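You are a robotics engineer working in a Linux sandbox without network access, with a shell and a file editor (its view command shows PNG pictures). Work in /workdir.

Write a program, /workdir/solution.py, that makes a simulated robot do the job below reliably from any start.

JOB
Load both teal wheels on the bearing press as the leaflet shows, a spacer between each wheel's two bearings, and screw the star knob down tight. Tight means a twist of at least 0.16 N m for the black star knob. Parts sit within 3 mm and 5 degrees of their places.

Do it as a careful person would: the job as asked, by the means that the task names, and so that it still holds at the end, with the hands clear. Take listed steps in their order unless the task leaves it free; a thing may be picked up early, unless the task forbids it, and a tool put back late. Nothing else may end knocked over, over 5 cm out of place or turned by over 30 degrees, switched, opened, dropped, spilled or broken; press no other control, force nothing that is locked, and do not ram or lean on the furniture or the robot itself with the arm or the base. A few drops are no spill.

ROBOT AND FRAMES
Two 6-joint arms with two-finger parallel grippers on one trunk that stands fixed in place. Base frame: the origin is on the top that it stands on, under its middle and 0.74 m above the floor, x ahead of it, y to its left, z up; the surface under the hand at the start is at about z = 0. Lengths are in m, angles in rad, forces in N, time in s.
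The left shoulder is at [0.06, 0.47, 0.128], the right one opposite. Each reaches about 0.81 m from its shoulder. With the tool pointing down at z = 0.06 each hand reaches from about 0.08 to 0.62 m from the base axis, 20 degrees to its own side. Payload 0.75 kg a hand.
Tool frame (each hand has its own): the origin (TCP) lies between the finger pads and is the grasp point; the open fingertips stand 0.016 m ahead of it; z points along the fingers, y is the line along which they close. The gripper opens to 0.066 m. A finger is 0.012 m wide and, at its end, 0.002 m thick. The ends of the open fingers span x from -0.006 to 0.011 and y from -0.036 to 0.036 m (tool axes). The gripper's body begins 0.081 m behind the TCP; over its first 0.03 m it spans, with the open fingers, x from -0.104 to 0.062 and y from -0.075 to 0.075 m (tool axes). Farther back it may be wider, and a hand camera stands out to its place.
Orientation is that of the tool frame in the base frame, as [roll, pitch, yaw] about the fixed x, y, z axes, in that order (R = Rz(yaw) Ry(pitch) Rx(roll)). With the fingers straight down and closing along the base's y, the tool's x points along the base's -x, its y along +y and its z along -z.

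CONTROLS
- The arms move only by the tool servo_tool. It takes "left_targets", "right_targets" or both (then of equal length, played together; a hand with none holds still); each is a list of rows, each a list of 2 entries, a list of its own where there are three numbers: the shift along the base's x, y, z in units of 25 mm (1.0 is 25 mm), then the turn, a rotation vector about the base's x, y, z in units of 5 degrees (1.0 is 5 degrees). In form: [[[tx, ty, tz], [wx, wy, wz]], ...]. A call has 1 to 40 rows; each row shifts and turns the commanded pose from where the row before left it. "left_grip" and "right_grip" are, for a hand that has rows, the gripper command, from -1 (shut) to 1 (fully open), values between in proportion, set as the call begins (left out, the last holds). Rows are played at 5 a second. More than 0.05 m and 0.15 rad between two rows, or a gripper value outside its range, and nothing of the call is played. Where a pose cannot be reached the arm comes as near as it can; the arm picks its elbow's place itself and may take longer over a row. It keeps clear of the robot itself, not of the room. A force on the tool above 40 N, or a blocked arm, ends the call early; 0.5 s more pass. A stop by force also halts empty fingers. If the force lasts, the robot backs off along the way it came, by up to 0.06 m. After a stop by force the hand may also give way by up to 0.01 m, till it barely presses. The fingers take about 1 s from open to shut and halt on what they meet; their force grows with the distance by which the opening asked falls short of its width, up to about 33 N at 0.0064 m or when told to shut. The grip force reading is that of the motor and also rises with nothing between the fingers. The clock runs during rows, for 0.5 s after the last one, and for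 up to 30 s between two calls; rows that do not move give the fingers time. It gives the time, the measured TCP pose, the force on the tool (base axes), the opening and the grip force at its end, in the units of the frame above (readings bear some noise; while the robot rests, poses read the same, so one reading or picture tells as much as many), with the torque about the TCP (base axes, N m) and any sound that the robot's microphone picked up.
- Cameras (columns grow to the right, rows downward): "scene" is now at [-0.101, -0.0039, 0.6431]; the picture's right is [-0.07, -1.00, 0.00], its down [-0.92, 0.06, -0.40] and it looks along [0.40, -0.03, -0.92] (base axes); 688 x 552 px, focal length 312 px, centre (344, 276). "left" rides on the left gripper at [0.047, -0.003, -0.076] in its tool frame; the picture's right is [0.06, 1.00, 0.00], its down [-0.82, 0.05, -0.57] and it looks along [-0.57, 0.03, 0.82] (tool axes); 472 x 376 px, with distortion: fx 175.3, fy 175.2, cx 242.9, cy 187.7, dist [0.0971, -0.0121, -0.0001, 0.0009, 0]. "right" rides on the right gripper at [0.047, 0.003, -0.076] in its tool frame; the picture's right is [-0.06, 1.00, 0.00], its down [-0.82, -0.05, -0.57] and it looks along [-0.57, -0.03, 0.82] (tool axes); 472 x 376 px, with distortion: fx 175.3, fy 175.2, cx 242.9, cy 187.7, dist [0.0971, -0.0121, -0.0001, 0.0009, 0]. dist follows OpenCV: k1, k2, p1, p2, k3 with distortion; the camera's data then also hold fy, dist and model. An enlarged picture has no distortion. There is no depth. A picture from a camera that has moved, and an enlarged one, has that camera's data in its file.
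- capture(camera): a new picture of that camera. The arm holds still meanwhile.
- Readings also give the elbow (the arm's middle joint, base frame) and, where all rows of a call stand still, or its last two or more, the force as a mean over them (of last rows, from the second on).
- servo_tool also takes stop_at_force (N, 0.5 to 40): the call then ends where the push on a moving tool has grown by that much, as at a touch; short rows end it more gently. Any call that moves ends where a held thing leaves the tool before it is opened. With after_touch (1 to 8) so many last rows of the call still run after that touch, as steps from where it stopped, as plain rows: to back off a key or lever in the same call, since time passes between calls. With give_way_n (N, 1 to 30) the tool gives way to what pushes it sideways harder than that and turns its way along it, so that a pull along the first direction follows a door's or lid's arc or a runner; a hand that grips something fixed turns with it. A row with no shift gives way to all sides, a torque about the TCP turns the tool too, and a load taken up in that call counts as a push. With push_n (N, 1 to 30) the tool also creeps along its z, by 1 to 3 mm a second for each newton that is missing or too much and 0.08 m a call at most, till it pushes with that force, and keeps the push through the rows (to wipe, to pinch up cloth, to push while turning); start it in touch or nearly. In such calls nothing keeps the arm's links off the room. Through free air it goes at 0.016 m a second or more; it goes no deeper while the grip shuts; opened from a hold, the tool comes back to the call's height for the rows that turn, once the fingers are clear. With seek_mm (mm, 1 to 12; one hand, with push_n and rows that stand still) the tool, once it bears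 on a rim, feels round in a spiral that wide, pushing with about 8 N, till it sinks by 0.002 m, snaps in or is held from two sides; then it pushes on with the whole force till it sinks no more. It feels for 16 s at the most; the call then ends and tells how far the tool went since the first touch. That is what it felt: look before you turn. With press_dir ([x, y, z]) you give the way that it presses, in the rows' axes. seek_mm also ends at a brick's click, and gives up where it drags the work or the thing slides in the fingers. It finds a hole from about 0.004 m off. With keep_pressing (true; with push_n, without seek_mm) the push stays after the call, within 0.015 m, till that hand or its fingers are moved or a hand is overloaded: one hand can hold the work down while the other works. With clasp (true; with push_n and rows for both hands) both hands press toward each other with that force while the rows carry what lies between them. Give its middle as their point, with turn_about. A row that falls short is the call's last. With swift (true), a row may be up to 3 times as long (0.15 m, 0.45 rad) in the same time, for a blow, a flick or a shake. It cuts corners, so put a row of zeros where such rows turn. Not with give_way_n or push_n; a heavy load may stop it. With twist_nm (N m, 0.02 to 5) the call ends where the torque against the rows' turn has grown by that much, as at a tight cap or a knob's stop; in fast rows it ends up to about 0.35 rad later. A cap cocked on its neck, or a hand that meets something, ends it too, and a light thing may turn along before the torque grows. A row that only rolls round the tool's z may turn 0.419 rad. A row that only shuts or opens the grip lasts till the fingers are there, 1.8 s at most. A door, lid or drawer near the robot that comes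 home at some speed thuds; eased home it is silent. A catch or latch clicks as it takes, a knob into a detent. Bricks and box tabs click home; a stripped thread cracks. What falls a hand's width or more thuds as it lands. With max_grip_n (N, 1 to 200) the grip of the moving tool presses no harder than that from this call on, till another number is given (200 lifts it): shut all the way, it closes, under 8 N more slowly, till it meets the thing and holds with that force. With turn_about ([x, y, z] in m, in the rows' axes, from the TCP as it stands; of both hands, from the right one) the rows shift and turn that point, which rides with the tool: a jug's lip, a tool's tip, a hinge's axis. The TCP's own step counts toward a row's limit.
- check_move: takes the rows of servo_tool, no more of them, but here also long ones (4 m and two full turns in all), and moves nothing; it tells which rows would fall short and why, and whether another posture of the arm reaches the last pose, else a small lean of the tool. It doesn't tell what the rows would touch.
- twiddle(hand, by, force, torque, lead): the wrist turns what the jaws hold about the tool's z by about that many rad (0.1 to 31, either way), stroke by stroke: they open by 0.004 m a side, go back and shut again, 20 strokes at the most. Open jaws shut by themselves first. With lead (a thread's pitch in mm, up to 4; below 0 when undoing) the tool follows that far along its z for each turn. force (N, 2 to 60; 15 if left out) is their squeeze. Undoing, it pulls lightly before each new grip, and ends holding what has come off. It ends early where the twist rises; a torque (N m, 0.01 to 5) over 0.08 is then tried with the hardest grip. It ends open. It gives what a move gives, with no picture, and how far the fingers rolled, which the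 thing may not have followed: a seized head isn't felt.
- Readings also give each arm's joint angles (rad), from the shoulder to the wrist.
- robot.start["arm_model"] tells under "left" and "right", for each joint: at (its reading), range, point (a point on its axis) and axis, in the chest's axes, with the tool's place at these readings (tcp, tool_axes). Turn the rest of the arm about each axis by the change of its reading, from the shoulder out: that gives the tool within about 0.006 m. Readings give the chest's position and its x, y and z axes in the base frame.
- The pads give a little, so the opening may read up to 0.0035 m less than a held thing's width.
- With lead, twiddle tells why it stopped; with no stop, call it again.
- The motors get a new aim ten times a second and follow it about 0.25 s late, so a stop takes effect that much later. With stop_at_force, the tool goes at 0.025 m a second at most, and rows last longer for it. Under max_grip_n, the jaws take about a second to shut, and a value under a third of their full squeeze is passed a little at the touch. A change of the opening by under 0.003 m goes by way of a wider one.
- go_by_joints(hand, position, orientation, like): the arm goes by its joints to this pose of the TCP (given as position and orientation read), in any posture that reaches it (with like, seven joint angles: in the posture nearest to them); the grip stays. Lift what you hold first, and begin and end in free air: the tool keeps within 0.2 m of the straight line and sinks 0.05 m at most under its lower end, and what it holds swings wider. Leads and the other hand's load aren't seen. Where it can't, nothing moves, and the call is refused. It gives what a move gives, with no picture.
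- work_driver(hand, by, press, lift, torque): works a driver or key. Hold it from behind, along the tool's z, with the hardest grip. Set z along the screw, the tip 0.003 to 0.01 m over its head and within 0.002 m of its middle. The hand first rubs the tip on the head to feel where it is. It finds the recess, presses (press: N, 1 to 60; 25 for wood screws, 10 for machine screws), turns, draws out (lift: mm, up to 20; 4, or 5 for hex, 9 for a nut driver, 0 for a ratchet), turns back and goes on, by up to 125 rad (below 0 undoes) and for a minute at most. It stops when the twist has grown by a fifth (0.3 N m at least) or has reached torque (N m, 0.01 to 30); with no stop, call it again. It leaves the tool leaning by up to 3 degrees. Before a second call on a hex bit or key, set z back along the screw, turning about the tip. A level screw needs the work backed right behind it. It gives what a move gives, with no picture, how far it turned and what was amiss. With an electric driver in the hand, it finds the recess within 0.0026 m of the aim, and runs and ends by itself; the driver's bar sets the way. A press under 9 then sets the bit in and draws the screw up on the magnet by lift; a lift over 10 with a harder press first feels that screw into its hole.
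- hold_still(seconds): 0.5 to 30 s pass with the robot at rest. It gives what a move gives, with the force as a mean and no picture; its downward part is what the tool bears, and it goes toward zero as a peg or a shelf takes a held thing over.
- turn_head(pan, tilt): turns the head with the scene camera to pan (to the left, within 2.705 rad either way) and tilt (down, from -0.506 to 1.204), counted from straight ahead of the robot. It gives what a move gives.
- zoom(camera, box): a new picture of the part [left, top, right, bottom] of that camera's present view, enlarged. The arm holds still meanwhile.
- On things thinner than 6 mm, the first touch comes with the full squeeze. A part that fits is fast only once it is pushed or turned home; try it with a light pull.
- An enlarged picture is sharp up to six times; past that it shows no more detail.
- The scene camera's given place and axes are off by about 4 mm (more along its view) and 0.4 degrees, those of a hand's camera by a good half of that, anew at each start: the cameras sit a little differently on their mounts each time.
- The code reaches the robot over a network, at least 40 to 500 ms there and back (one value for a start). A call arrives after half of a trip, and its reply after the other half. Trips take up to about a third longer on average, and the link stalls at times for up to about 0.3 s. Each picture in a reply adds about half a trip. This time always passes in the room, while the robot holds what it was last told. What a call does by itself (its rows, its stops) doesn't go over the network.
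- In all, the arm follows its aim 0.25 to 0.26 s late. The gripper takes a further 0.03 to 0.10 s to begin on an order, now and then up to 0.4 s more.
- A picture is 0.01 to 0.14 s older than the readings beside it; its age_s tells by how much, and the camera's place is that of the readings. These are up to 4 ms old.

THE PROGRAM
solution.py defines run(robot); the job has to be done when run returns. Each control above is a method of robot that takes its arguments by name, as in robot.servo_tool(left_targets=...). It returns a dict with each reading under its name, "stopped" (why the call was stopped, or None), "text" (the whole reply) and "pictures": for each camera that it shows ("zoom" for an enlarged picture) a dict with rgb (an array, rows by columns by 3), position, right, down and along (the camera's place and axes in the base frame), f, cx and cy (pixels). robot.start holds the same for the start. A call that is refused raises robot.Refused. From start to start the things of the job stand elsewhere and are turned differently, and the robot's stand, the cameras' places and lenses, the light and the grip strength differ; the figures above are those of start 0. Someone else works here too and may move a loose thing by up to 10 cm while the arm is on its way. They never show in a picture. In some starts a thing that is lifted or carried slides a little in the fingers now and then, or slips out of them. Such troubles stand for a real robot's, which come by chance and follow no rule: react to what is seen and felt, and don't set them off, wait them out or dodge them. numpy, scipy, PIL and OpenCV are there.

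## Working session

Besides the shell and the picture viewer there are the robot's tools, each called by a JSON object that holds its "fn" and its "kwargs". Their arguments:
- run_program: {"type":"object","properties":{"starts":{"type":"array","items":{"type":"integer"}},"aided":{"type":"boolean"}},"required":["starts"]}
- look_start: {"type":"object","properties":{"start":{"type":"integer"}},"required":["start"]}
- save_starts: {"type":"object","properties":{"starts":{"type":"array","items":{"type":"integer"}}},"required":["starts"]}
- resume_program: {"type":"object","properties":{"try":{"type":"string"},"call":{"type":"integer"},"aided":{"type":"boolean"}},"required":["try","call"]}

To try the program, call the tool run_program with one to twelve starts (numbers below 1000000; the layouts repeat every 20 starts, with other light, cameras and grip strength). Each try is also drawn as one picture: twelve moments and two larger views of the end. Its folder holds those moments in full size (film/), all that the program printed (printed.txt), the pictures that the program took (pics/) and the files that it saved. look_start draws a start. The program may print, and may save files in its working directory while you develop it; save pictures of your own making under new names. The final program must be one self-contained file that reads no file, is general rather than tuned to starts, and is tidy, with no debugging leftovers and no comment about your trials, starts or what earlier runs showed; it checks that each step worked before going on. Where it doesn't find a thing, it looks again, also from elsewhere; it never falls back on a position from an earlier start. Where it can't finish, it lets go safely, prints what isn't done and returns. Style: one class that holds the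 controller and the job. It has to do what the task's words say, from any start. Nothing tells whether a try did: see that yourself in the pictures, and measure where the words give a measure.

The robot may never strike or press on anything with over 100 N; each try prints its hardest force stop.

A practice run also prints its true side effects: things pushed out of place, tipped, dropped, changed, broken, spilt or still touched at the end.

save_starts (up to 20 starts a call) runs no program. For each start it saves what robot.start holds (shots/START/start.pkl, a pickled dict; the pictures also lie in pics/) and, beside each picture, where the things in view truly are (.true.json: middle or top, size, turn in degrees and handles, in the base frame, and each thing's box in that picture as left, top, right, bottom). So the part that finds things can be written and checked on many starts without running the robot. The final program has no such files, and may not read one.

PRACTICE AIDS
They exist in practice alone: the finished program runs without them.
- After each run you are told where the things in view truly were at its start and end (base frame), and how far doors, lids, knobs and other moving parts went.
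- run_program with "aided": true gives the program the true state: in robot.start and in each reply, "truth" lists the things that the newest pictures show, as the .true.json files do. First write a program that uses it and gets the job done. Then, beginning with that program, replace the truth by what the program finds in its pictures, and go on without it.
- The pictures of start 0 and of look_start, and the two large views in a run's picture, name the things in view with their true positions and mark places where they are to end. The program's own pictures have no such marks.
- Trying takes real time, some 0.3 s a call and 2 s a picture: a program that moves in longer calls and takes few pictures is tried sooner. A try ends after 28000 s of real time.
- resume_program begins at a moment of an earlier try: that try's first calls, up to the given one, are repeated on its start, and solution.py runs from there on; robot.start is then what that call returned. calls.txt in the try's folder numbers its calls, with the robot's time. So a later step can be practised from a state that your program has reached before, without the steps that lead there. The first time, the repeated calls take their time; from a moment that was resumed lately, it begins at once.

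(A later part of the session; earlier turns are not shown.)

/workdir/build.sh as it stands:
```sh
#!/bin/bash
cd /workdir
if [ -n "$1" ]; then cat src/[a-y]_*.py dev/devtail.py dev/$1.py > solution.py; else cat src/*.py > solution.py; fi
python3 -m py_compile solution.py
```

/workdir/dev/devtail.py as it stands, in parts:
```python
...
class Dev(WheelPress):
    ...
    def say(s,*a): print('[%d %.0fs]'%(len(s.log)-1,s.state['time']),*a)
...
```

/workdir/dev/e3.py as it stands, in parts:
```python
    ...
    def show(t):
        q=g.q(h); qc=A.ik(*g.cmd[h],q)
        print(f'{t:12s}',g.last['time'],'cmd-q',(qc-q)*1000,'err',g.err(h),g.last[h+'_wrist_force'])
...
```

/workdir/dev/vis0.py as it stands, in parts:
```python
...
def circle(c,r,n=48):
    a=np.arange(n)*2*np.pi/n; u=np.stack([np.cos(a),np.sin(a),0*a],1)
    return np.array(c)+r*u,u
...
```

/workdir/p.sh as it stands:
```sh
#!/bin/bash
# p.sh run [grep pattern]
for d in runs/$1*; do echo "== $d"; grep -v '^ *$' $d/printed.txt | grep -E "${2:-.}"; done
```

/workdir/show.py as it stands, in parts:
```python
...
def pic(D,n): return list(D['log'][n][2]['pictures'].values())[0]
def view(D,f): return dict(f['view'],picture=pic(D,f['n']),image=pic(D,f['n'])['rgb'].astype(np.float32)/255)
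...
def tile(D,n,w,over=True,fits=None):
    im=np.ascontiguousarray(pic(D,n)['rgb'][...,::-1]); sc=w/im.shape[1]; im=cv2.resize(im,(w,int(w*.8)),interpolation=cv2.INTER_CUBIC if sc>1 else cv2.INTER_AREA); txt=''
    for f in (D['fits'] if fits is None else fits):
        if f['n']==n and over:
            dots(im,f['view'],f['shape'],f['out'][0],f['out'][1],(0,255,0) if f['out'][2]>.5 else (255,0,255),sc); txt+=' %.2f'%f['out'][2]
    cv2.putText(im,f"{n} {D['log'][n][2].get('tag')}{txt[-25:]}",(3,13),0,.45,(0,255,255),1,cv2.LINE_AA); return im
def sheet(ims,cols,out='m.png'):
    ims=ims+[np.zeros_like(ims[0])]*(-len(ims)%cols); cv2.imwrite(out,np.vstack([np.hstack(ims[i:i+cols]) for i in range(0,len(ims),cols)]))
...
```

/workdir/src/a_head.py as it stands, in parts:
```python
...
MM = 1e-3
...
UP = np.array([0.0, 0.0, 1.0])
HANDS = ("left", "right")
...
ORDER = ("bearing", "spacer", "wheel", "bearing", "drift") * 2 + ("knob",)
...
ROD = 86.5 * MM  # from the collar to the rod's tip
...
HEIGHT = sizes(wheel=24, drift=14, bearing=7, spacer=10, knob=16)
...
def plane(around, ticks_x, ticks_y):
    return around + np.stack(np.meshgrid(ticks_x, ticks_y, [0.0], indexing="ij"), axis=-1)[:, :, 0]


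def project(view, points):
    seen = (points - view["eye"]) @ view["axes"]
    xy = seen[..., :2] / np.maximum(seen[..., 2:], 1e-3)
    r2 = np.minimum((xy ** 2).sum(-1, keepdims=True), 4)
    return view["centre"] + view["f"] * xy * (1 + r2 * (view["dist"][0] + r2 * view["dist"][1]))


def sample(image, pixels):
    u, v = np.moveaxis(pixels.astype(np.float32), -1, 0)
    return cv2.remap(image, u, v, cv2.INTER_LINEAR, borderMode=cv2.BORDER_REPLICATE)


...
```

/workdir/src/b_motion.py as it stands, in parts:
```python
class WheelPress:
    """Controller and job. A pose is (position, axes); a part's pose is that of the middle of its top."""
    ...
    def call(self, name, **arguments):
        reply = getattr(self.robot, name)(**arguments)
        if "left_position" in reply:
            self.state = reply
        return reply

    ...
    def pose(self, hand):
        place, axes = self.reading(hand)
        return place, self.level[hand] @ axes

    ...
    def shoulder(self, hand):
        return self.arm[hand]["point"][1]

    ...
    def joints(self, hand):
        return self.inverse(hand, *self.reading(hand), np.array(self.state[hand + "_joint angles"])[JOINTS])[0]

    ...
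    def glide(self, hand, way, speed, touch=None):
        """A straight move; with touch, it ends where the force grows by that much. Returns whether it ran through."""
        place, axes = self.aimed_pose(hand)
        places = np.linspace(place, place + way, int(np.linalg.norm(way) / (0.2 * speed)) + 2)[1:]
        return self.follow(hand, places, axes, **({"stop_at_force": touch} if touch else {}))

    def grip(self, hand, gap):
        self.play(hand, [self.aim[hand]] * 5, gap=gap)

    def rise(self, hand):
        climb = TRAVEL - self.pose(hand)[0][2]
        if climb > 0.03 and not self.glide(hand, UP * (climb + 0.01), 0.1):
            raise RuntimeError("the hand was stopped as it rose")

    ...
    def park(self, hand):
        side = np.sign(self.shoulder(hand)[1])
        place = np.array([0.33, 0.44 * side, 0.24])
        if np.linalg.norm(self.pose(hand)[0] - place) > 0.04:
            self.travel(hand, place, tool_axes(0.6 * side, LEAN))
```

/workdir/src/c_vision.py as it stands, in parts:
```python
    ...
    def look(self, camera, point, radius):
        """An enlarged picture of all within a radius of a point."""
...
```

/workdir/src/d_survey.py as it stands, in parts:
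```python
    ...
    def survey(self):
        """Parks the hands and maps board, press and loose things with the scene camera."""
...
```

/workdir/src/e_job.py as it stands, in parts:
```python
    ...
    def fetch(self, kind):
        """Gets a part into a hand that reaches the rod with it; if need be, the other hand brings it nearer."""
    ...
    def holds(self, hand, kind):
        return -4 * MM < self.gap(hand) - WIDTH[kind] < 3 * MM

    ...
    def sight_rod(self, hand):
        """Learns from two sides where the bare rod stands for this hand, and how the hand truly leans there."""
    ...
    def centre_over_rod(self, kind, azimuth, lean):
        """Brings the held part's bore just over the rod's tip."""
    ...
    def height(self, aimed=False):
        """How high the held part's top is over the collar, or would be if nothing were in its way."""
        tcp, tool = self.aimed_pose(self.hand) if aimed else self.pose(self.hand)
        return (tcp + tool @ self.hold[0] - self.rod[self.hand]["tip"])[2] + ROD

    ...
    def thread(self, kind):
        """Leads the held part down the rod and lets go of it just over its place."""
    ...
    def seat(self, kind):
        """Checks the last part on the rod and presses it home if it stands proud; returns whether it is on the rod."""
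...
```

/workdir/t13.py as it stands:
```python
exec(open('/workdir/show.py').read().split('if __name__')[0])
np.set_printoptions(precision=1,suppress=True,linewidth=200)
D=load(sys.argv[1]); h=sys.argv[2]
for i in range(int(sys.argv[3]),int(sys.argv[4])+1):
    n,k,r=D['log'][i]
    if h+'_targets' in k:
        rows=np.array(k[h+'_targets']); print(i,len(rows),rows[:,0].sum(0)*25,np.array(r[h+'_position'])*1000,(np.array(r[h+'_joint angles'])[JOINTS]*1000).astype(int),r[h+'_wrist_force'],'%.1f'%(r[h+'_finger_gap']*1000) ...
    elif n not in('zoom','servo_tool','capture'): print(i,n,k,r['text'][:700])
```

```bash
cd /workdir && cat > src/f_work.py <<'E'

    # ---------------------------------------------------------------- the job

    def review(self):
        """Surveys the bench anew, and follows the press if it has been moved."""
        before = self.press
        self.tag = "survey"  # say
        self.survey()
        self.say("survey", self.press["place"] * 1000, " ".join("%s%s" % (t["kind"][:2], (t["place"][:2] * 1000).astype(int)) for t in self.things if t["kind"] != "peg"))
        if before and np.linalg.norm(self.press["place"] - before["place"]) > 0.012:
            for rod in self.rod.values():
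                rod["tip"] = rod["tip"] + self.press["place"] - before["place"]

    def load(self, kind):
        """Takes the job on from where it stands till the next part is on the rod."""
        for hand in HANDS:
            if hand not in self.rod:
                self.tag = "rod"  # say
                self.park(HANDS[hand == "left"])
                self.sight_rod(hand)
        if not self.hand:
            self.fetch(kind)
        if self.holds(self.hand, kind):
            self.screw() if kind == "knob" else self.thread(kind)
        on_rod = self.seat(kind)
        self.hand = None
        if not on_rod:
            raise RuntimeError(f"the {kind} isn't on the rod")
        self.loaded += 1
        self.tried = []

    def work(self):
        troubles, stale = 0, True
        while self.loaded < len(ORDER) and troubles < 5:
            try:
                if stale:
                    self.review()
                self.load(ORDER[self.loaded])
                troubles, stale = 0, False
            except (RuntimeError, self.robot.Refused) as trouble:
                print(f"Step {self.loaded + 1}: {trouble}.")
                self.say("TROUBLE", trouble)
                troubles, stale = troubles + 1, True
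E
cat > dev/x8.py <<'E'
def screw(g):
    h=g.hand; rod=g.rod[h]; g.tag='knob'; out=rod['tip']-g.shoulder(h)
    g.centre_over_rod('knob',np.arctan2(out[1],out[0])-.4,0); g.say('ready',g.hold[0]*1000)
    touching=ROD+HEIGHT['knob']
    g.glide(h,(touching-.008-g.height(aimed=True))*UP,.012); g.say('pressed',(touching-g.height())*1000)
    for by in (6.3,20,31,31):
        r=g.call('twiddle',hand=h,by=by,lead=1.25,torque=.25); g.aim[h]=g.joints(h)
        g.say('twiddle',(touching-g.height())*1000,g.pose(h)[0]*1000,r['stopped'],{k:v for k,v in r.items() if k not in('snap','aim','tag','text','pictures','stopped','time') and not k.startswith(('left_','right_','chest','head'))})
        g.look(h,rod['tip'],.03)
        if r['stopped']: break
    g.grip(h,.05); g.rise(h)
    for h in HANDS: g.park(h)
    raise StopIteration
Dev.screw=screw
def tp(g,hand,thing,lean,f=WheelPress.pick):
    f(g,hand,thing,lean)
    if g.loaded: g.tag='scene%d'%g.loaded; g.look('scene',g.press['place']+.05*UP,.06)
Dev.pick=tp
def experiment(g): g.work()
E
./build.sh x8 && echo ok
```

```text
ok
```

{"fn": "run_program", "kwargs": {"starts": [0,103,104,106]}}

```text
start 0: the program ran to its end; ended at 781 s after 430 calls; force stops 0; side effects: none; picture: runs/025_start0/film.png
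truly, at the start (base frame, m): bearing press middle [0.251, -0.02, 0.071], turned -90.0 degrees; blue sealed bearing middle [0.206, 0.11, 0.026], turned -90.0 degrees; bearing spacer middle [0.206, 0.23, 0.027], turned -90.0 degrees; teal stunt wheel middle [0.331, 0.19, 0.042], turned -90.0 degrees; blue sealed bearing middle [0.206, 0.17, 0.026], turned -90.0 degrees; red press drift middle [0.179, 0.271, 0.019], turned -61.0 degrees; blue sealed bearing middle [0.206, -0.15, 0.026], turned -90.0 degrees; bearing spacer middle [0.206, -0.27, 0.027], turned -90.0 degrees; teal stunt wheel middle [0.331, -0.23, 0.042], turned -90.0 degrees; blue sealed bearing middle [0.206, -0.21, 0.026], turned -90.0 degrees; red press drift middle [0.108, -0.29, 0.007], turned 45.0 degrees; black star knob middle [0.281, -0.34, 0.026], turned -90.0 degrees; wheel press kit board middle [0.311, -0.02, 0.018], turned -90.0 degrees; wheel press leaflet middle [0.582, -0.056, 0.133], turned -91.0 degrees; threadlock dropper middle [0.326, -0.56, 0.039], turned 90.0 degrees; purple stunt peg middle [0.416, -0.56, 0.025], turned 90.0 degrees
truly, at the end (base frame, m): bearing press middle [0.251, -0.02, 0.071], turned -90.0 degrees; blue sealed bearing middle [0.251, -0.02, 0.1], turned -39.0 degrees; bearing spacer middle [0.251, -0.02, 0.092], turned -140.0 degrees; teal stunt wheel middle [0.251, -0.02, 0.092], turned 141.0 degrees; blue sealed bearing middle [0.251, -0.02, 0.062], turned -141.0 degrees; red press drift middle [0.251, -0.02, 0.111], turned 50.0 degrees; blue sealed bearing middle [0.251, -0.02, 0.083], turned -133.0 degrees; teal stunt wheel middle [0.251, -0.02, 0.054], turned 39.0 degrees; blue sealed bearing middle [0.251, -0.02, 0.045], turned -33.0 degrees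; red press drift middle [0.251, -0.02, 0.073], turned 98.0 degrees; black star knob middle [0.281, -0.34, 0.026], turned -90.0 degrees; threadlock dropper middle [0.326, -0.56, 0.039], turned 90.0 degrees; grease pot middle [0.226, -0.555, 0.023], turned -100.0 degrees; lube dropper middle [0.326, 0.51, 0.039], turned 90.0 degrees; teal stunt peg middle [0.416, 0.51, 0.025], turned 90.0 degrees; purple stunt peg middle [0.416, -0.56, 0.025], turned 90.0 degrees
 -20.17] 0.41
Step 11: the knob isn't where it was.
[430 781s] TROUBLE the knob isn't where it was

start 103: the program ran to its end; ended at 902 s after 441 calls; force stops 0; side effects: none; picture: runs/025_start103/film.png
truly, at the start (base frame, m): bearing press middle [0.251, -0.02, 0.071], turned -90.0 degrees; blue sealed bearing middle [0.206, 0.11, 0.026], turned -90.0 degrees; bearing spacer middle [0.206, 0.23, 0.027], turned -90.0 degrees; teal stunt wheel middle [0.331, 0.19, 0.042], turned -90.0 degrees; blue sealed bearing middle [0.206, 0.17, 0.026], turned -90.0 degrees; red press drift middle [0.135, 0.233, 0.007], turned -53.0 degrees; blue sealed bearing middle [0.206, -0.15, 0.026], turned -90.0 degrees; bearing spacer middle [0.206, -0.27, 0.027], turned -90.0 degrees; teal stunt wheel middle [0.331, -0.23, 0.042], turned -90.0 degrees; blue sealed bearing middle [0.206, -0.21, 0.026], turned -90.0 degrees; red press drift middle [0.139, -0.305, 0.013], turned 144.0 degrees; black star knob middle [0.281, -0.34, 0.026], turned -90.0 degrees; wheel press kit board middle [0.311, -0.02, 0.018], turned -90.0 degrees; wheel press leaflet middle [0.576, -0.02, 0.133], turned -90.0 degrees
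truly, at the end (base frame, m): bearing press middle [0.251, -0.02, 0.071], turned -90.0 degrees; blue sealed bearing middle [0.251, -0.02, 0.1], turned -41.0 degrees; bearing spacer middle [0.251, -0.02, 0.092], turned -144.0 degrees; teal stunt wheel middle [0.251, -0.02, 0.092], turned -41.0 degrees; blue sealed bearing middle [0.251, -0.02, 0.062], turned -139.0 degrees; red press drift middle [0.251, -0.02, 0.073], turned -98.0 degrees; blue sealed bearing middle [0.251, -0.02, 0.083], turned -133.0 degrees; teal stunt wheel middle [0.251, -0.02, 0.054], turned 41.0 degrees; blue sealed bearing middle [0.251, -0.02, 0.045], turned -35.0 degrees; red press drift middle [0.251, -0.02, 0.111], turned 13.0 degrees; black star knob middle [0.281, -0.34, 0.026], turned -90.0 degrees; lube dropper middle [0.326, 0.51, 0.039], turned 90.0 degrees; grease pot middle [0.226, -0.555, 0.023], turned -100.0 degrees; threadlock dropper middle [0.326, -0.56, 0.039], turned 90.0 degrees; teal stunt peg middle [0.416, 0.51, 0.025], turned 90.0 degrees; paste pot middle [0.226, 0.515, 0.021], turned -100.0 degrees
6  1.38] 0.37
Step 11: the knob isn't where it was.
[441 902s] TROUBLE the knob isn't where it was

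start 104: the program ran to its end; ended at 921 s after 438 calls; force stops 0; side effects: none; picture: runs/025_start104/film.png
truly, at the start (base frame, m): bearing press middle [0.251, -0.02, 0.071], turned -90.0 degrees; blue sealed bearing middle [0.206, 0.11, 0.026], turned -90.0 degrees; bearing spacer middle [0.206, 0.23, 0.027], turned -90.0 degrees; teal stunt wheel middle [0.331, 0.19, 0.042], turned -90.0 degrees; blue sealed bearing middle [0.206, 0.17, 0.026], turned -90.0 degrees; red press drift middle [0.343, 0.3, 0.019], turned -92.0 degrees; blue sealed bearing middle [0.206, -0.15, 0.026], turned -90.0 degrees; bearing spacer middle [0.206, -0.27, 0.027], turned -90.0 degrees; teal stunt wheel middle [0.331, -0.23, 0.042], turned -90.0 degrees; blue sealed bearing middle [0.206, -0.21, 0.026], turned -90.0 degrees; red press drift middle [0.122, -0.329, 0.007], turned 157.0 degrees; black star knob middle [0.297, -0.348, 0.023], turned -151.0 degrees; wheel press kit board middle [0.311, -0.02, 0.018], turned -90.0 degrees; wheel press leaflet middle [0.576, -0.02, 0.133], turned -90.0 degrees
truly, at the end (base frame, m): bearing press middle [0.251, -0.02, 0.071], turned -90.0 degrees; blue sealed bearing middle [0.206, 0.11, 0.026], turned -90.0 degrees; bearing spacer middle [0.251, -0.02, 0.092], turned -142.0 degrees; teal stunt wheel middle [0.251, -0.02, 0.054], turned 139.0 degrees; blue sealed bearing middle [0.251, -0.02, 0.083], turned -139.0 degrees; red press drift middle [0.343, 0.3, 0.019], turned -92.0 degrees; blue sealed bearing middle [0.251, -0.02, 0.062], turned -137.0 degrees; bearing spacer middle [0.251, -0.02, 0.054], turned -27.0 degrees; teal stunt wheel middle [0.32, -0.233, 0.042], turned -89.0 degrees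; blue sealed bearing middle [0.251, -0.02, 0.046], turned -38.0 degrees; red press drift middle [0.251, -0.02, 0.073], turned -107.0 degrees; black star knob middle [0.297, -0.348, 0.023], turned -151.0 degrees; wheel press kit board middle [0.311, -0.02, 0.018], turned -90.0 degrees; lube dropper middle [0.326, 0.51, 0.039], turned 90.0 degrees; teal stunt peg middle [0.416, 0.51, 0.025], turned 90.0 degrees; paste pot middle [0.226, 0.515, 0.021], turned -100.0 degrees
heel doesn't show where it should be.
[438 920s] TROUBLE the wheel doesn't show where it should be

start 106: the program ran to its end; ended at 713 s after 360 calls; force stops 0; side effects: none; picture: runs/025_start106/film.png
truly, at the start (base frame, m): bearing press middle [0.237, -0.016, 0.071], turned -91.0 degrees; blue sealed bearing middle [0.195, 0.115, 0.026], turned -91.0 degrees; bearing spacer middle [0.197, 0.235, 0.027], turned -91.0 degrees; teal stunt wheel middle [0.321, 0.192, 0.042], turned -91.0 degrees; blue sealed bearing middle [0.196, 0.175, 0.026], turned -91.0 degrees; red press drift middle [0.282, 0.359, 0.019], turned -142.0 degrees; blue sealed bearing middle [0.19, -0.145, 0.026], turned -91.0 degrees; bearing spacer middle [0.187, -0.265, 0.027], turned -91.0 degrees; teal stunt wheel middle [0.313, -0.228, 0.042], turned -91.0 degrees; blue sealed bearing middle [0.189, -0.205, 0.026], turned -91.0 degrees; red press drift middle [0.131, 0.0, 0.015], turned -69.0 degrees; black star knob middle [0.261, -0.337, 0.026], turned -91.0 degrees; wheel press kit board middle [0.297, -0.017, 0.018], turned -91.0 degrees; wheel press leaflet middle [0.579, -0.021, 0.133], turned -89.0 degrees
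truly, at the end (base frame, m): bearing press middle [0.237, -0.016, 0.071], turned -91.0 degrees; blue sealed bearing middle [0.195, 0.115, 0.026], turned -91.0 degrees; bearing spacer middle [0.237, -0.016, 0.054], turned -142.0 degrees; teal stunt wheel middle [0.256, 0.155, 0.024], turned 162.0 degrees; blue sealed bearing middle [0.237, -0.016, 0.062], turned -138.0 degrees; red press drift middle [0.281, 0.359, 0.019], turned -142.0 degrees; blue sealed bearing middle [0.237, -0.016, 0.083], turned -135.0 degrees; teal stunt wheel middle [0.237, -0.016, 0.054], turned 44.0 degrees; blue sealed bearing middle [0.237, -0.016, 0.046], turned -45.0 degrees; red press drift middle [0.237, -0.017, 0.073], turned 139.0 degrees; black star knob middle [0.261, -0.337, 0.026], turned -91.0 degrees; wheel press kit board middle [0.297, -0.017, 0.018], turned -91.0 degrees; threadlock dropper middle [0.326, -0.56, 0.039], turned 90.0 degrees; purple stunt peg middle [0.416, -0.56, 0.025], turned 90.0 degrees; grease pot middle [0.226, -0.555, 0.023], turned -100.0 degrees; purple stunt peg middle [0.476, -0.555, 0.025], turned 90.0 degrees
tilt [0. 0.]
Step 8: the wheel isn't where it was.
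[360 713s] TROUBLE the wheel isn't where it was
```

```bash
cd /workdir && ./p.sh 025_start0 'on rod|entered|TROUBLE|STOP|release|exam|spacer z|held' | cut -c1-130 | tail -62; ./p.sh 025_start104 | tail -32 | cut -c1-150
```

```text
[35 75s]   examine bearing [ 199.27 -203.08   29.56] tilt [ 1.73 -0.29] 1.00
[42 84s] held [ 0.12 -0.06  0.16] [ 0.24 -0.31] 20.8
[49 97s] entered 13.3 aim [-0.27 -0.65]
[50 101s] release at 8.4 0
[56 108s] on rod bearing [-0.77 -0.28  1.13] 0.80 ray -1.8
[60 119s]   examine spacer [ 202.08 -263.13   35.05] tilt [-0.47  0.8 ] 0.74
[60 119s]   spacer z 35.04608913851939 [13.18 25.18 35.18 45.18]
[69 130s] held [ 0.39 -0.04  0.23] [ 0.14 -0.2 ] 11.7
[78 146s] entered 12.1 aim [-0.27 -0.65]
[79 150s] release at 4.7 0
[85 158s] on rod spacer [-2.   -1.85  7.78] 0.70 ray -2.3
[89 166s]   examine wheel [ 330.72 -224.48   54.93] tilt [-0.9   0.07] 0.97
[101 183s] held [-1.48  0.12 -0.45] [-0.03 -1.19] 31.3
[121 215s] entered 11.7 aim [-0.27 -0.65]
[123 221s] release at -1.1 1
[129 230s] on rod wheel [-0.19 -0.38 -0.79] 0.95 ray -2.2
[134 245s]   examine bearing [209.14 180.89  31.5 ] tilt [ 0.19 -0.24] 1.00
[145 261s] held [ 0.93 -0.03 -0.57] [0.14 0.16] 20.8
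[155 277s] entered 13.5 aim [-0.26  0.65]
[156 280s] release at 11.2 0
[162 288s] on rod bearing [0.2  0.47 0.51] 0.80 ray -0.1
[170 309s]   examine drift [ 100.16 -283.17   13.42] tilt [-0.24  0.49] 0.90
[179 321s] held [-0.4  -0.22  0.57] [-1.72  1.94] 27.9
[189 341s] entered 13.2 aim [-0.27 -0.65]
[190 344s] release at 4.0 0
[196 351s] on rod drift [-0.9  -0.74  1.04] 0.64 ray -2.8
[203 372s]   examine bearing [ 207.15 -150.18   30.72] tilt [-1.68  0.82] 1.00
[213 386s] held [ 0.96 -0.11  0.63] [-0.22  0.14] 20.7
[224 411s] entered 11.8 aim [-0.27 -0.65]
[225 414s] release at 6.3 0
[231 422s] on rod bearing [-0.57 -0.48  0.56] 0.80 ray -1.7
[236 434s]   examine spacer [208.04 240.33  35.12] tilt [-1.36  0.35] 0.61
[236 434s]   spacer z 35.11925970473433 [10.09 22.09 32.09 42.09]
[243 444s] held [ 1.9  -0.06  0.03] [0.31 0.15] 11.8
[254 464s] entered 11.5 aim [-0.26  0.65]
[255 466s] release at 4.4 0
[261 474s] on rod spacer [-0.88  1.04  3.1 ] 0.62 ray -1.0
[265 481s]   examine wheel [330.42 197.08  53.33] tilt [0.82 0.79] 0.99
[277 500s] held [-1.67  0.07 -3.32] [-8.06 -0.15] 31.1
[288 518s] entered 13.0 aim [-0.26  0.65]
[289 521s] release at 1.1 0
[295 529s] on rod wheel [-0.15  0.37 -1.88] 0.98 ray -2.9
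[302 548s]   examine bearing [207.66 114.99  31.39] tilt [-1.35 -0.05] 1.00
[311 560s] held [1.14 0.03 0.19] [-0.11 -0.  ] 20.9
[332 605s] entered 12.0 aim [-0.26  0.65]
[333 606s] release at 10.6 0
[339 614s] on rod bearing [-0.41  0.49  1.34] 0.80 ray -0.5
[345 632s]   examine drift [178.6  269.72  33.11] tilt [-0.4   1.87] 0.73
[356 648s] held [-1.01  0.24 -0.67] [-1.03 -6.47] 28.2
[366 671s] entered 11.8 aim [-0.26  0.65]
[367 672s] release at 4.2 0
[373 680s] on rod drift [-0.8   0.79 -0.09] 0.80 ray -2.9
[378 690s]   examine knob [ 280.06 -337.82   35.36] tilt [  8.65 -19.42] 0.39
[378 690s] TROUBLE the knob isn't where it was
[391 712s]   examine knob [ 279.44 -337.09   34.93] tilt [-0.63  1.38] 0.40
[391 712s] TROUBLE the knob isn't where it was
[404 736s]   examine knob [ 279.62 -337.26   35.3 ] tilt [-1.36  1.82] 0.41
[404 736s] TROUBLE the knob isn't where it was
[417 760s]   examine knob [ 279.61 -337.04   34.81] tilt [-0.85  1.58] 0.39
[417 760s] TROUBLE the knob isn't where it was
[430 781s]   examine knob [ 280.08 -337.77   35.18] tilt [  8.96 -20.17] 0.41
[430 781s] TROUBLE the knob isn't where it was
[310 617s]   tip [-1.3  0.2] 0.26 off part [  0.39  -0.87 -18.04]
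[315 628s]   tip [-0.3 -0.2] 0.27 off part [  0.77  -1.48 -18.54]
[317 631s]   tip [-0.3  0.9] 0.27 off part [  0.51  -0.75 -16.14]
[321 639s]   tip [-1.2  0. ] 0.32 off part [ -0.15  -0.64 -17.93]
[322 642s] entered 10.3 aim [-0.26  0.65]
[324 647s] release at -0.8 1
[329 656s]   tip [1.9 0. ] 0.75
[330 656s] on rod spacer [-0.96  1.14  3.52] 0.64 ray -0.8
[330 656s] --- wheel right [ 312. -240.   52.] tilt [0. 0.]
[335 668s]   examine wheel [ 321.08 -221.96   54.01] tilt [ 0.65 18.79] 0.71
Step 8: the wheel doesn't show where it should be.
[342 684s] TROUBLE the wheel doesn't show where it should be
[353 699s] survey [255.  -30.   42.5] wh[ 312 -240] dr[341 283] be[204  97] kn[ 295 -353]
[353 699s] --- wheel right [ 312. -240.   52.] tilt [0. 0.]
[357 721s]   examine wheel [ 321.1  -221.69   54.08] tilt [ 1.89 19.1 ] 0.72
Step 8: the wheel doesn't show where it should be.
[367 744s] TROUBLE the wheel doesn't show where it should be
[378 760s] survey [255.  -30.   42.5] wh[ 312 -240] dr[341 283] be[204  97] kn[ 295 -353]
[378 760s] --- wheel right [ 312. -240.   52.] tilt [0. 0.]
[382 784s]   examine wheel [ 321.25 -221.56   53.83] tilt [ 2.48 19.62] 0.71
Step 8: the wheel doesn't show where it should be.
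[389 800s] TROUBLE the wheel doesn't show where it should be
[400 816s] survey [255.  -30.   42.5] wh[ 312 -240] dr[341 283] be[204  97] kn[ 295 -353]
[400 816s] --- wheel right [ 312. -240.   52.] tilt [0. 0.]
[404 839s]   examine wheel [ 320.86 -221.79   54.03] tilt [ 0.87 19.68] 0.70
Step 8: the wheel doesn't show where it should be.
[414 862s] TROUBLE the wheel doesn't show where it should be
[425 878s] survey [255.  -30.   42.5] wh[ 312 -240] dr[341 283] be[204  97] kn[ 295 -353]
[425 878s] --- wheel right [ 312. -240.   52.] tilt [0. 0.]
[429 900s]   examine wheel [ 320.95 -221.62   53.9 ] tilt [ 1.   20.02] 0.72
Step 8: the wheel doesn't show where it should be.
[438 920s] TROUBLE the wheel doesn't show where it should be
```

```bash
cd /workdir && ./p.sh 025_start106 | grep -v ' tip ' | tail -42 | cut -c1-170
```

```text
[185 343s] held [-5.28 -0.07 -1.05] [-0.78  0.14] 28.3
[197 368s] entered 7.5 aim [-0.26 -0.65]
[199 374s] release at 1.9 1
[205 381s] on rod drift [ 0.11 -0.64 -0.33] 0.70 ray -1.3
[205 381s] --- bearing right [ 192.6 -137.4   29. ] tilt [0. 0.]
[212 400s]   examine bearing [ 189.38 -150.86   29.78] tilt [2.36 0.77] 1.00
[219 409s]   down [-0.31 -0.55  0.38] az 85
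[222 413s] held [ 1.77 -0.01  0.43] [ 0.09 -0.02] 20.7
[236 444s] entered 10.4 aim [-0.26 -0.65]
[238 449s] release at 0.5 1
[244 456s] on rod bearing [-0.12 -0.27 -0.39] 0.81 ray -1.2
[244 456s] --- spacer right [ 189.5 -258.    32. ] tilt [0. 0.]
[248 465s]   examine spacer [ 190.31 -275.79   36.51] tilt [-1.57  2.24] 0.68
[248 465s]   spacer z 36.505743337172085 [10.1 22.1 32.1 42.1]
[257 478s]   down [-0.26 -0.48 -0.62] az 345
[260 482s] held [ 0.95 -0.01 -0.21] [ 0.22 -0.14] 11.8
[269 497s] entered 10.7 aim [-0.26 -0.65]
[271 502s] release at 0.0 1
[277 510s] on rod spacer [-1.26 -1.17  3.98] 0.66 ray -1.1
[277 510s] --- wheel left [324. 206.  52.] tilt [0. 0.]
[282 520s]   examine wheel [320.47 191.89  53.06] tilt [-0.13  0.33] 0.99
[291 533s]   down [0.19 0.02 2.36] az 89
[294 537s] held [-0.26 -0.12  1.05] [-0.2   0.94] 31.0
  [299] STOP servo_tool stopped in row 6 (left hand): the held thing left the tool; the comman
Step 8: the arm was stopped on its way.
[299 547s] TROUBLE the arm was stopped on its way
[307 550s] survey [248.   -7.   42.5] wh[248 162] dr[287 376] be[197 124] kn[ 266 -330]
[312 582s] on rod wheel [-0.13  0.37  8.65] 0.14 ray 7.7
Step 8: the wheel isn't on the rod.
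[312 582s] TROUBLE the wheel isn't on the rod
[320 587s] survey [248.   -7.   42.5] wh[248 162] dr[287 376] be[197 124] kn[ 266 -330]
[320 587s] --- wheel left [248. 162.  52.] tilt [0. 0.]
Step 8: the wheel isn't where it was.
[326 621s] TROUBLE the wheel isn't where it was
[337 634s] survey [248.   -7.   42.5] wh[248 162] dr[287 376] be[197 124] kn[ 266 -330]
[337 634s] --- wheel left [248. 162.  52.] tilt [0. 0.]
Step 8: the wheel isn't where it was.
[343 666s] TROUBLE the wheel isn't where it was
[354 679s] survey [248.   -7.   42.5] wh[248 162] dr[287 376] be[197 124] kn[ 266 -330]
[354 679s] --- wheel left [248. 162.  52.] tilt [0. 0.]
Step 8: the wheel isn't where it was.
[360 713s] TROUBLE the wheel isn't where it was
```

```bash
cd /workdir && cat > mk.py <<'E'
"""mk.py cols width run:call[r] ..."""
exec(open('/workdir/show.py').read().split('if __name__')[0])
C={}; ims=[]
for a in sys.argv[3:]:
    run,ns=a.split(':')
    if run not in C: C[run]=load(run)
    for n in ns.split(','): ims.append(tile(C[run],int(n.rstrip('r')),int(sys.argv[2]),not n.endswith('r')))
sheet(ims,int(sys.argv[1]))
E
python3 mk.py 3 480 025_start0:378r,378 025_start104:335,346 025_start106:326,304; ./p.sh 025_start104 '\-\-\-|STOP|TROU|down|survey' | head -24 | cut -c1-170
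```

```text
== runs/025_start104
[13 22s] survey [245.  -31.   42.5] wh[ 326 -236] wh[326 174] dr[341 283] dr[ 117 -330] be[204 156] be[ 204 -217] be[ 204 -158] be[204  97] sp[ 203 -276] sp[204 214] kn[ 
[30 69s] --- bearing right [ 204.  -217.2   29. ] tilt [0. 0.]
[46 102s]   down [-0.35 -0.48  1.61] az 347
[65 138s] --- spacer right [ 203. -276.   32.] tilt [0. 0.]
[78 164s]   down [-0.52  1.08 -1.43] az 340
[97 198s] --- wheel right [ 326. -236.   52.] tilt [0. 0.]
[110 222s]   down [-1.87 -0.25 -0.1 ] az 267
[113 226s] TROUBLE the wheel doesn't show where it should be
  [114] STOP servo_tool stopped in row 1 (right hand): the held thing left the tool; the comma
[114 227s] TROUBLE the hand was stopped as it rose
[125 238s] survey [245.  -31.   42.5] wh[326 174] wh[ 312 -240] dr[341 283] dr[ 117 -330] be[204 156] be[ 204 -158] be[204  97] sp[204 214] kn[ 295 -353]
[129 258s] TROUBLE the wheel isn't on the rod
[137 264s] survey [245.  -30.   42.5] wh[326 174] wh[ 312 -240] dr[341 283] dr[ 117 -330] be[204 156] be[ 204 -158] be[204  97] sp[204 214] kn[ 295 -353]
[137 264s] --- wheel left [326. 174.  52.] tilt [0. 0.]
[153 307s]   down [-0.73 -1.29  1.78] az 90
[178 354s] --- bearing right [ 204.  -158.4   29. ] tilt [0. 0.]
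[196 396s]   down [0.23 1.22 0.52] az 82
[220 445s] --- drift right [ 117.94 -330.58   22.  ] tilt [-1.69  2.4 ]
[233 474s]   down [0.08 0.59 0.75] az 294
[258 522s] --- bearing left [204.6 156.   29. ] tilt [0. 0.]
[268 543s]   down [0.56 0.18 1.16] az 8
[290 582s] --- spacer left [204. 214.  32.] tilt [0. 0.]
[300 601s]   down [ 0.75 -2.25 -0.13] az 13Traceback (most recent call last):
  File "/workdir/mk.py", line 7, in <module>
    for n in ns.split(','): ims.append(tile(C[run],int(n.rstrip('r')),int(sys.argv[2]),not n.endswith('r')))
                                       ~~~~^^^^^^^^^^^^^^^^^^^^^^^^^^^^^^^^^^^^^^^^^^^^^^^^^^^^^^^^^^^^^^^^
  File "<string>", line 17, in tile
  File "<string>", line 11, in pic
IndexError: list index out of range
grep: warning: stray \ before -
grep: warning: stray \ before -
```

```bash
cd /workdir && python3 - <<'E'
s=open('mk.py').read()
s=s.replace("ims.append(tile(C[run],int(n.rstrip('r')),","ims.append(tile(C[run],max(i for i,l in enumerate(C[run]['log']) if i<=int(n.rstrip('r')) and l[2].get('pictures')),")
open('mk.py','w').write(s)
E
python3 mk.py 4 380 025_start0:378r,378 025_start104:109,113,335,342 025_start106:326,294; python3 t13.py 025_start104 right 108 115;python3 t13.py 025_start106 left 291 300
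```

```text
108 7 [ 3.2 -0.6 -2. ] [ 330.9 -215.5   80.2] [ 902  346 1665 -279 1463 -532] [1.4, -0.6, 2.1] 40.2 
110 8 [ -0.   -0.  -25.1] [ 329.  -215.5   55. ] [ 904  384 1700 -279 1395 -513] [0.1, -1.5, 2.6] 40.2 
111 5 [0. 0. 0.] [ 329.7 -215.9   54.6] [ 904  384 1702 -281 1393 -511] [2.0, 2.4, 6.2] 31.2 
112 8 [-0. -0. 50.] [ 328.5 -218.    92.3] [ 904  342 1635 -279 1527 -550] [0.9, 0.9, -3.8] 0.0 
114 7 [ -0.   -0.  107.7] [ 328.6 -217.2   94.2] [ 904  339 1632 -278 1529 -553] [-0.1, -0.2, 1.8] 0.0 stopped in row 1 (righ
115 7 [ -0.   -0.  105.8] [ 329.8 -215.4  191.5] [ 902  279 1393 -286 1840 -644] [1.0, 1.0, -3.3] 0.0 
291 7 [ -0.    0.  -22.5] [321.  182.3  58.3] [ 967  471 1555 -260 1510 -557] [0.8, -1.2, 3.5] 39.6 
292 5 [0. 0. 0.] [321.  182.5  57.2] [ 967  471 1557 -262 1506 -555] [2.0, -3.6, 7.7] 31.0 
293 8 [-0.  0. 50.] [318.4 184.8  91.3] [ 969  435 1503 -258 1625 -583] [1.6, -2.3, -7.4] 31.0 
296 7 [ -0.    0.  108.7] [320.6 180.1 199.8] [ 969  377 1225 -276 1950 -674] [0.9, -0.7, -5.4] 31.0 
297 6 [-71.   52.2  14.6] [250.4 233.1 225.4] [ 895 -169 1770   -2 1562 -672] [4.7, -6.4, 1.2] 31.0 
298 16 [-0.  0.  0.] [249.4 234.2 225.7] [  888  -173  1773     9  1564 -2374] [-0.2, 1.5, -4.3] 31.0 
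299 10 [ -43.2 -221.9  -19.8] [256.5 149.4 215. ] [ 1079   -37  1669  -113  1374 -2384] [3.8, -8.2, 0.1] 0.1 stopped in row 6 (left
300 12 [ 71.4 292.4  38. ] [327.2 442.3 258.6] [  380  -527  2039  -389  1330 -2121] [5.7, -2.1, 2.4] 0.1 
```

View /workdir/m.png

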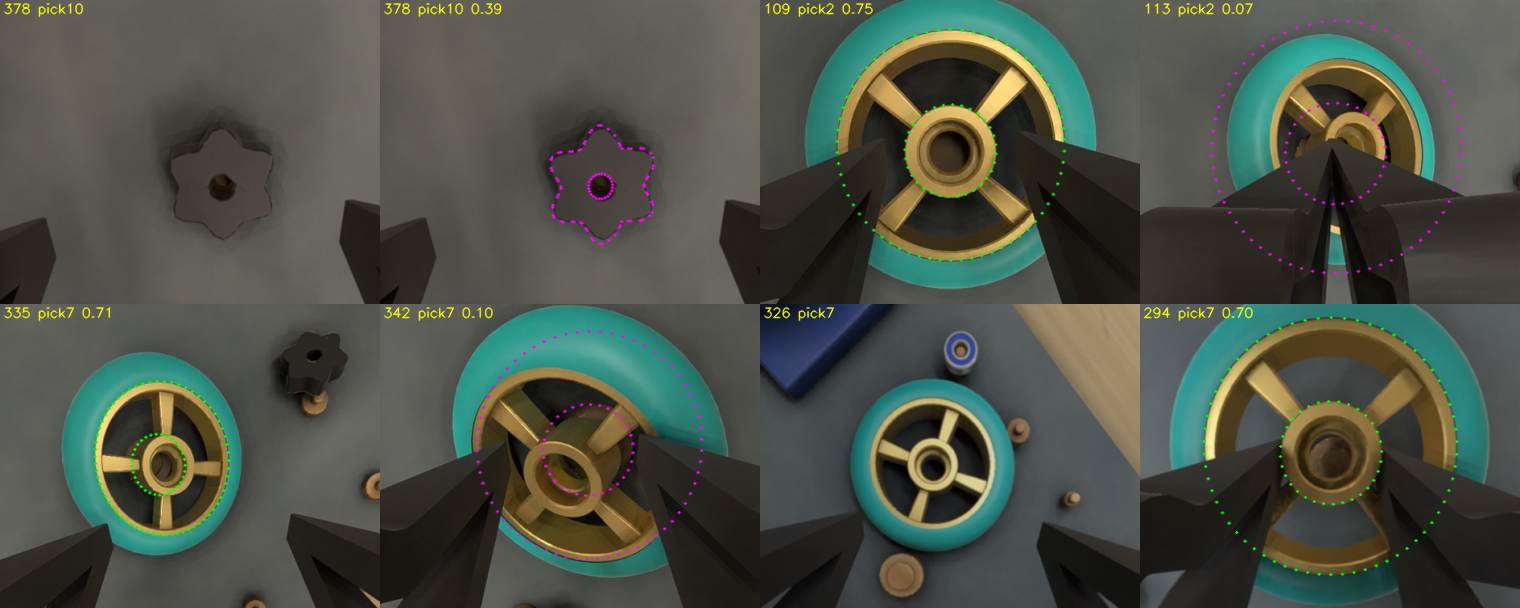

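```bash
cd /workdir && cat > t17.py <<'E'
exec(open('/workdir/show.py').read().split('if __name__')[0])
np.set_printoptions(precision=1,suppress=True,linewidth=200)
ims=[]
for run in('025_start0','025_start103'):
    D=load(run); F=[f for f in D['fits'] if isinstance(f['shape'],str) and f['shape']=='knob' and f['view']['tool'] is not None]
    for f in F[1:3]:
        v=view(D,f); p=f['out'][0]; print(p*1000,v['eye']*1000,f['out'][2])
        t=np.arange(-240,241)*.1*MM; im=sample(v['image'],project(v,plane(p,t,t)))
        im=np.clip((im-im.min())/(np.percentile(im,99)-im.min()),0,1)**.8
        im=(im[...,::-1]*255).astype(np.uint8).copy()
        for r in(5,15,19): cv2.circle(im,(240,240),r*10,(0,255,255),1)
        ims.append(im)
D=load('025_start104'); im=pic(D,335)['rgb'][10:150,320:460,::-1]; ims.append(cv2.resize((np.clip(im/110.,0,1)*255).astype(np.uint8),(481,481),interpolation=cv2.INTER_CUBIC))
im=cv2.imread(sorted(glob.glob('runs/001_start0/pics/*zoom.png'))[3]); ims.append(cv2.resize(im[270:420,240:390],(481,481),interpolation=cv2.INTER_CUBIC))
sheet(ims,3)
E
python3 t17.py
```

```text
[ 279.4 -337.1   34.9] [ 280.1 -392.   183.8] 0.39655172413793105
[ 279.6 -337.3   35.3] [ 280.  -392.3  182.9] 0.41379310344827586
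[ 279.6 -336.9   32.2] [ 280.2 -301.4  185.5] 0.3723404255319149
[ 279.  -334.8   34.5] [ 274.7 -386.1  185.8] 0.3826086956521739
```

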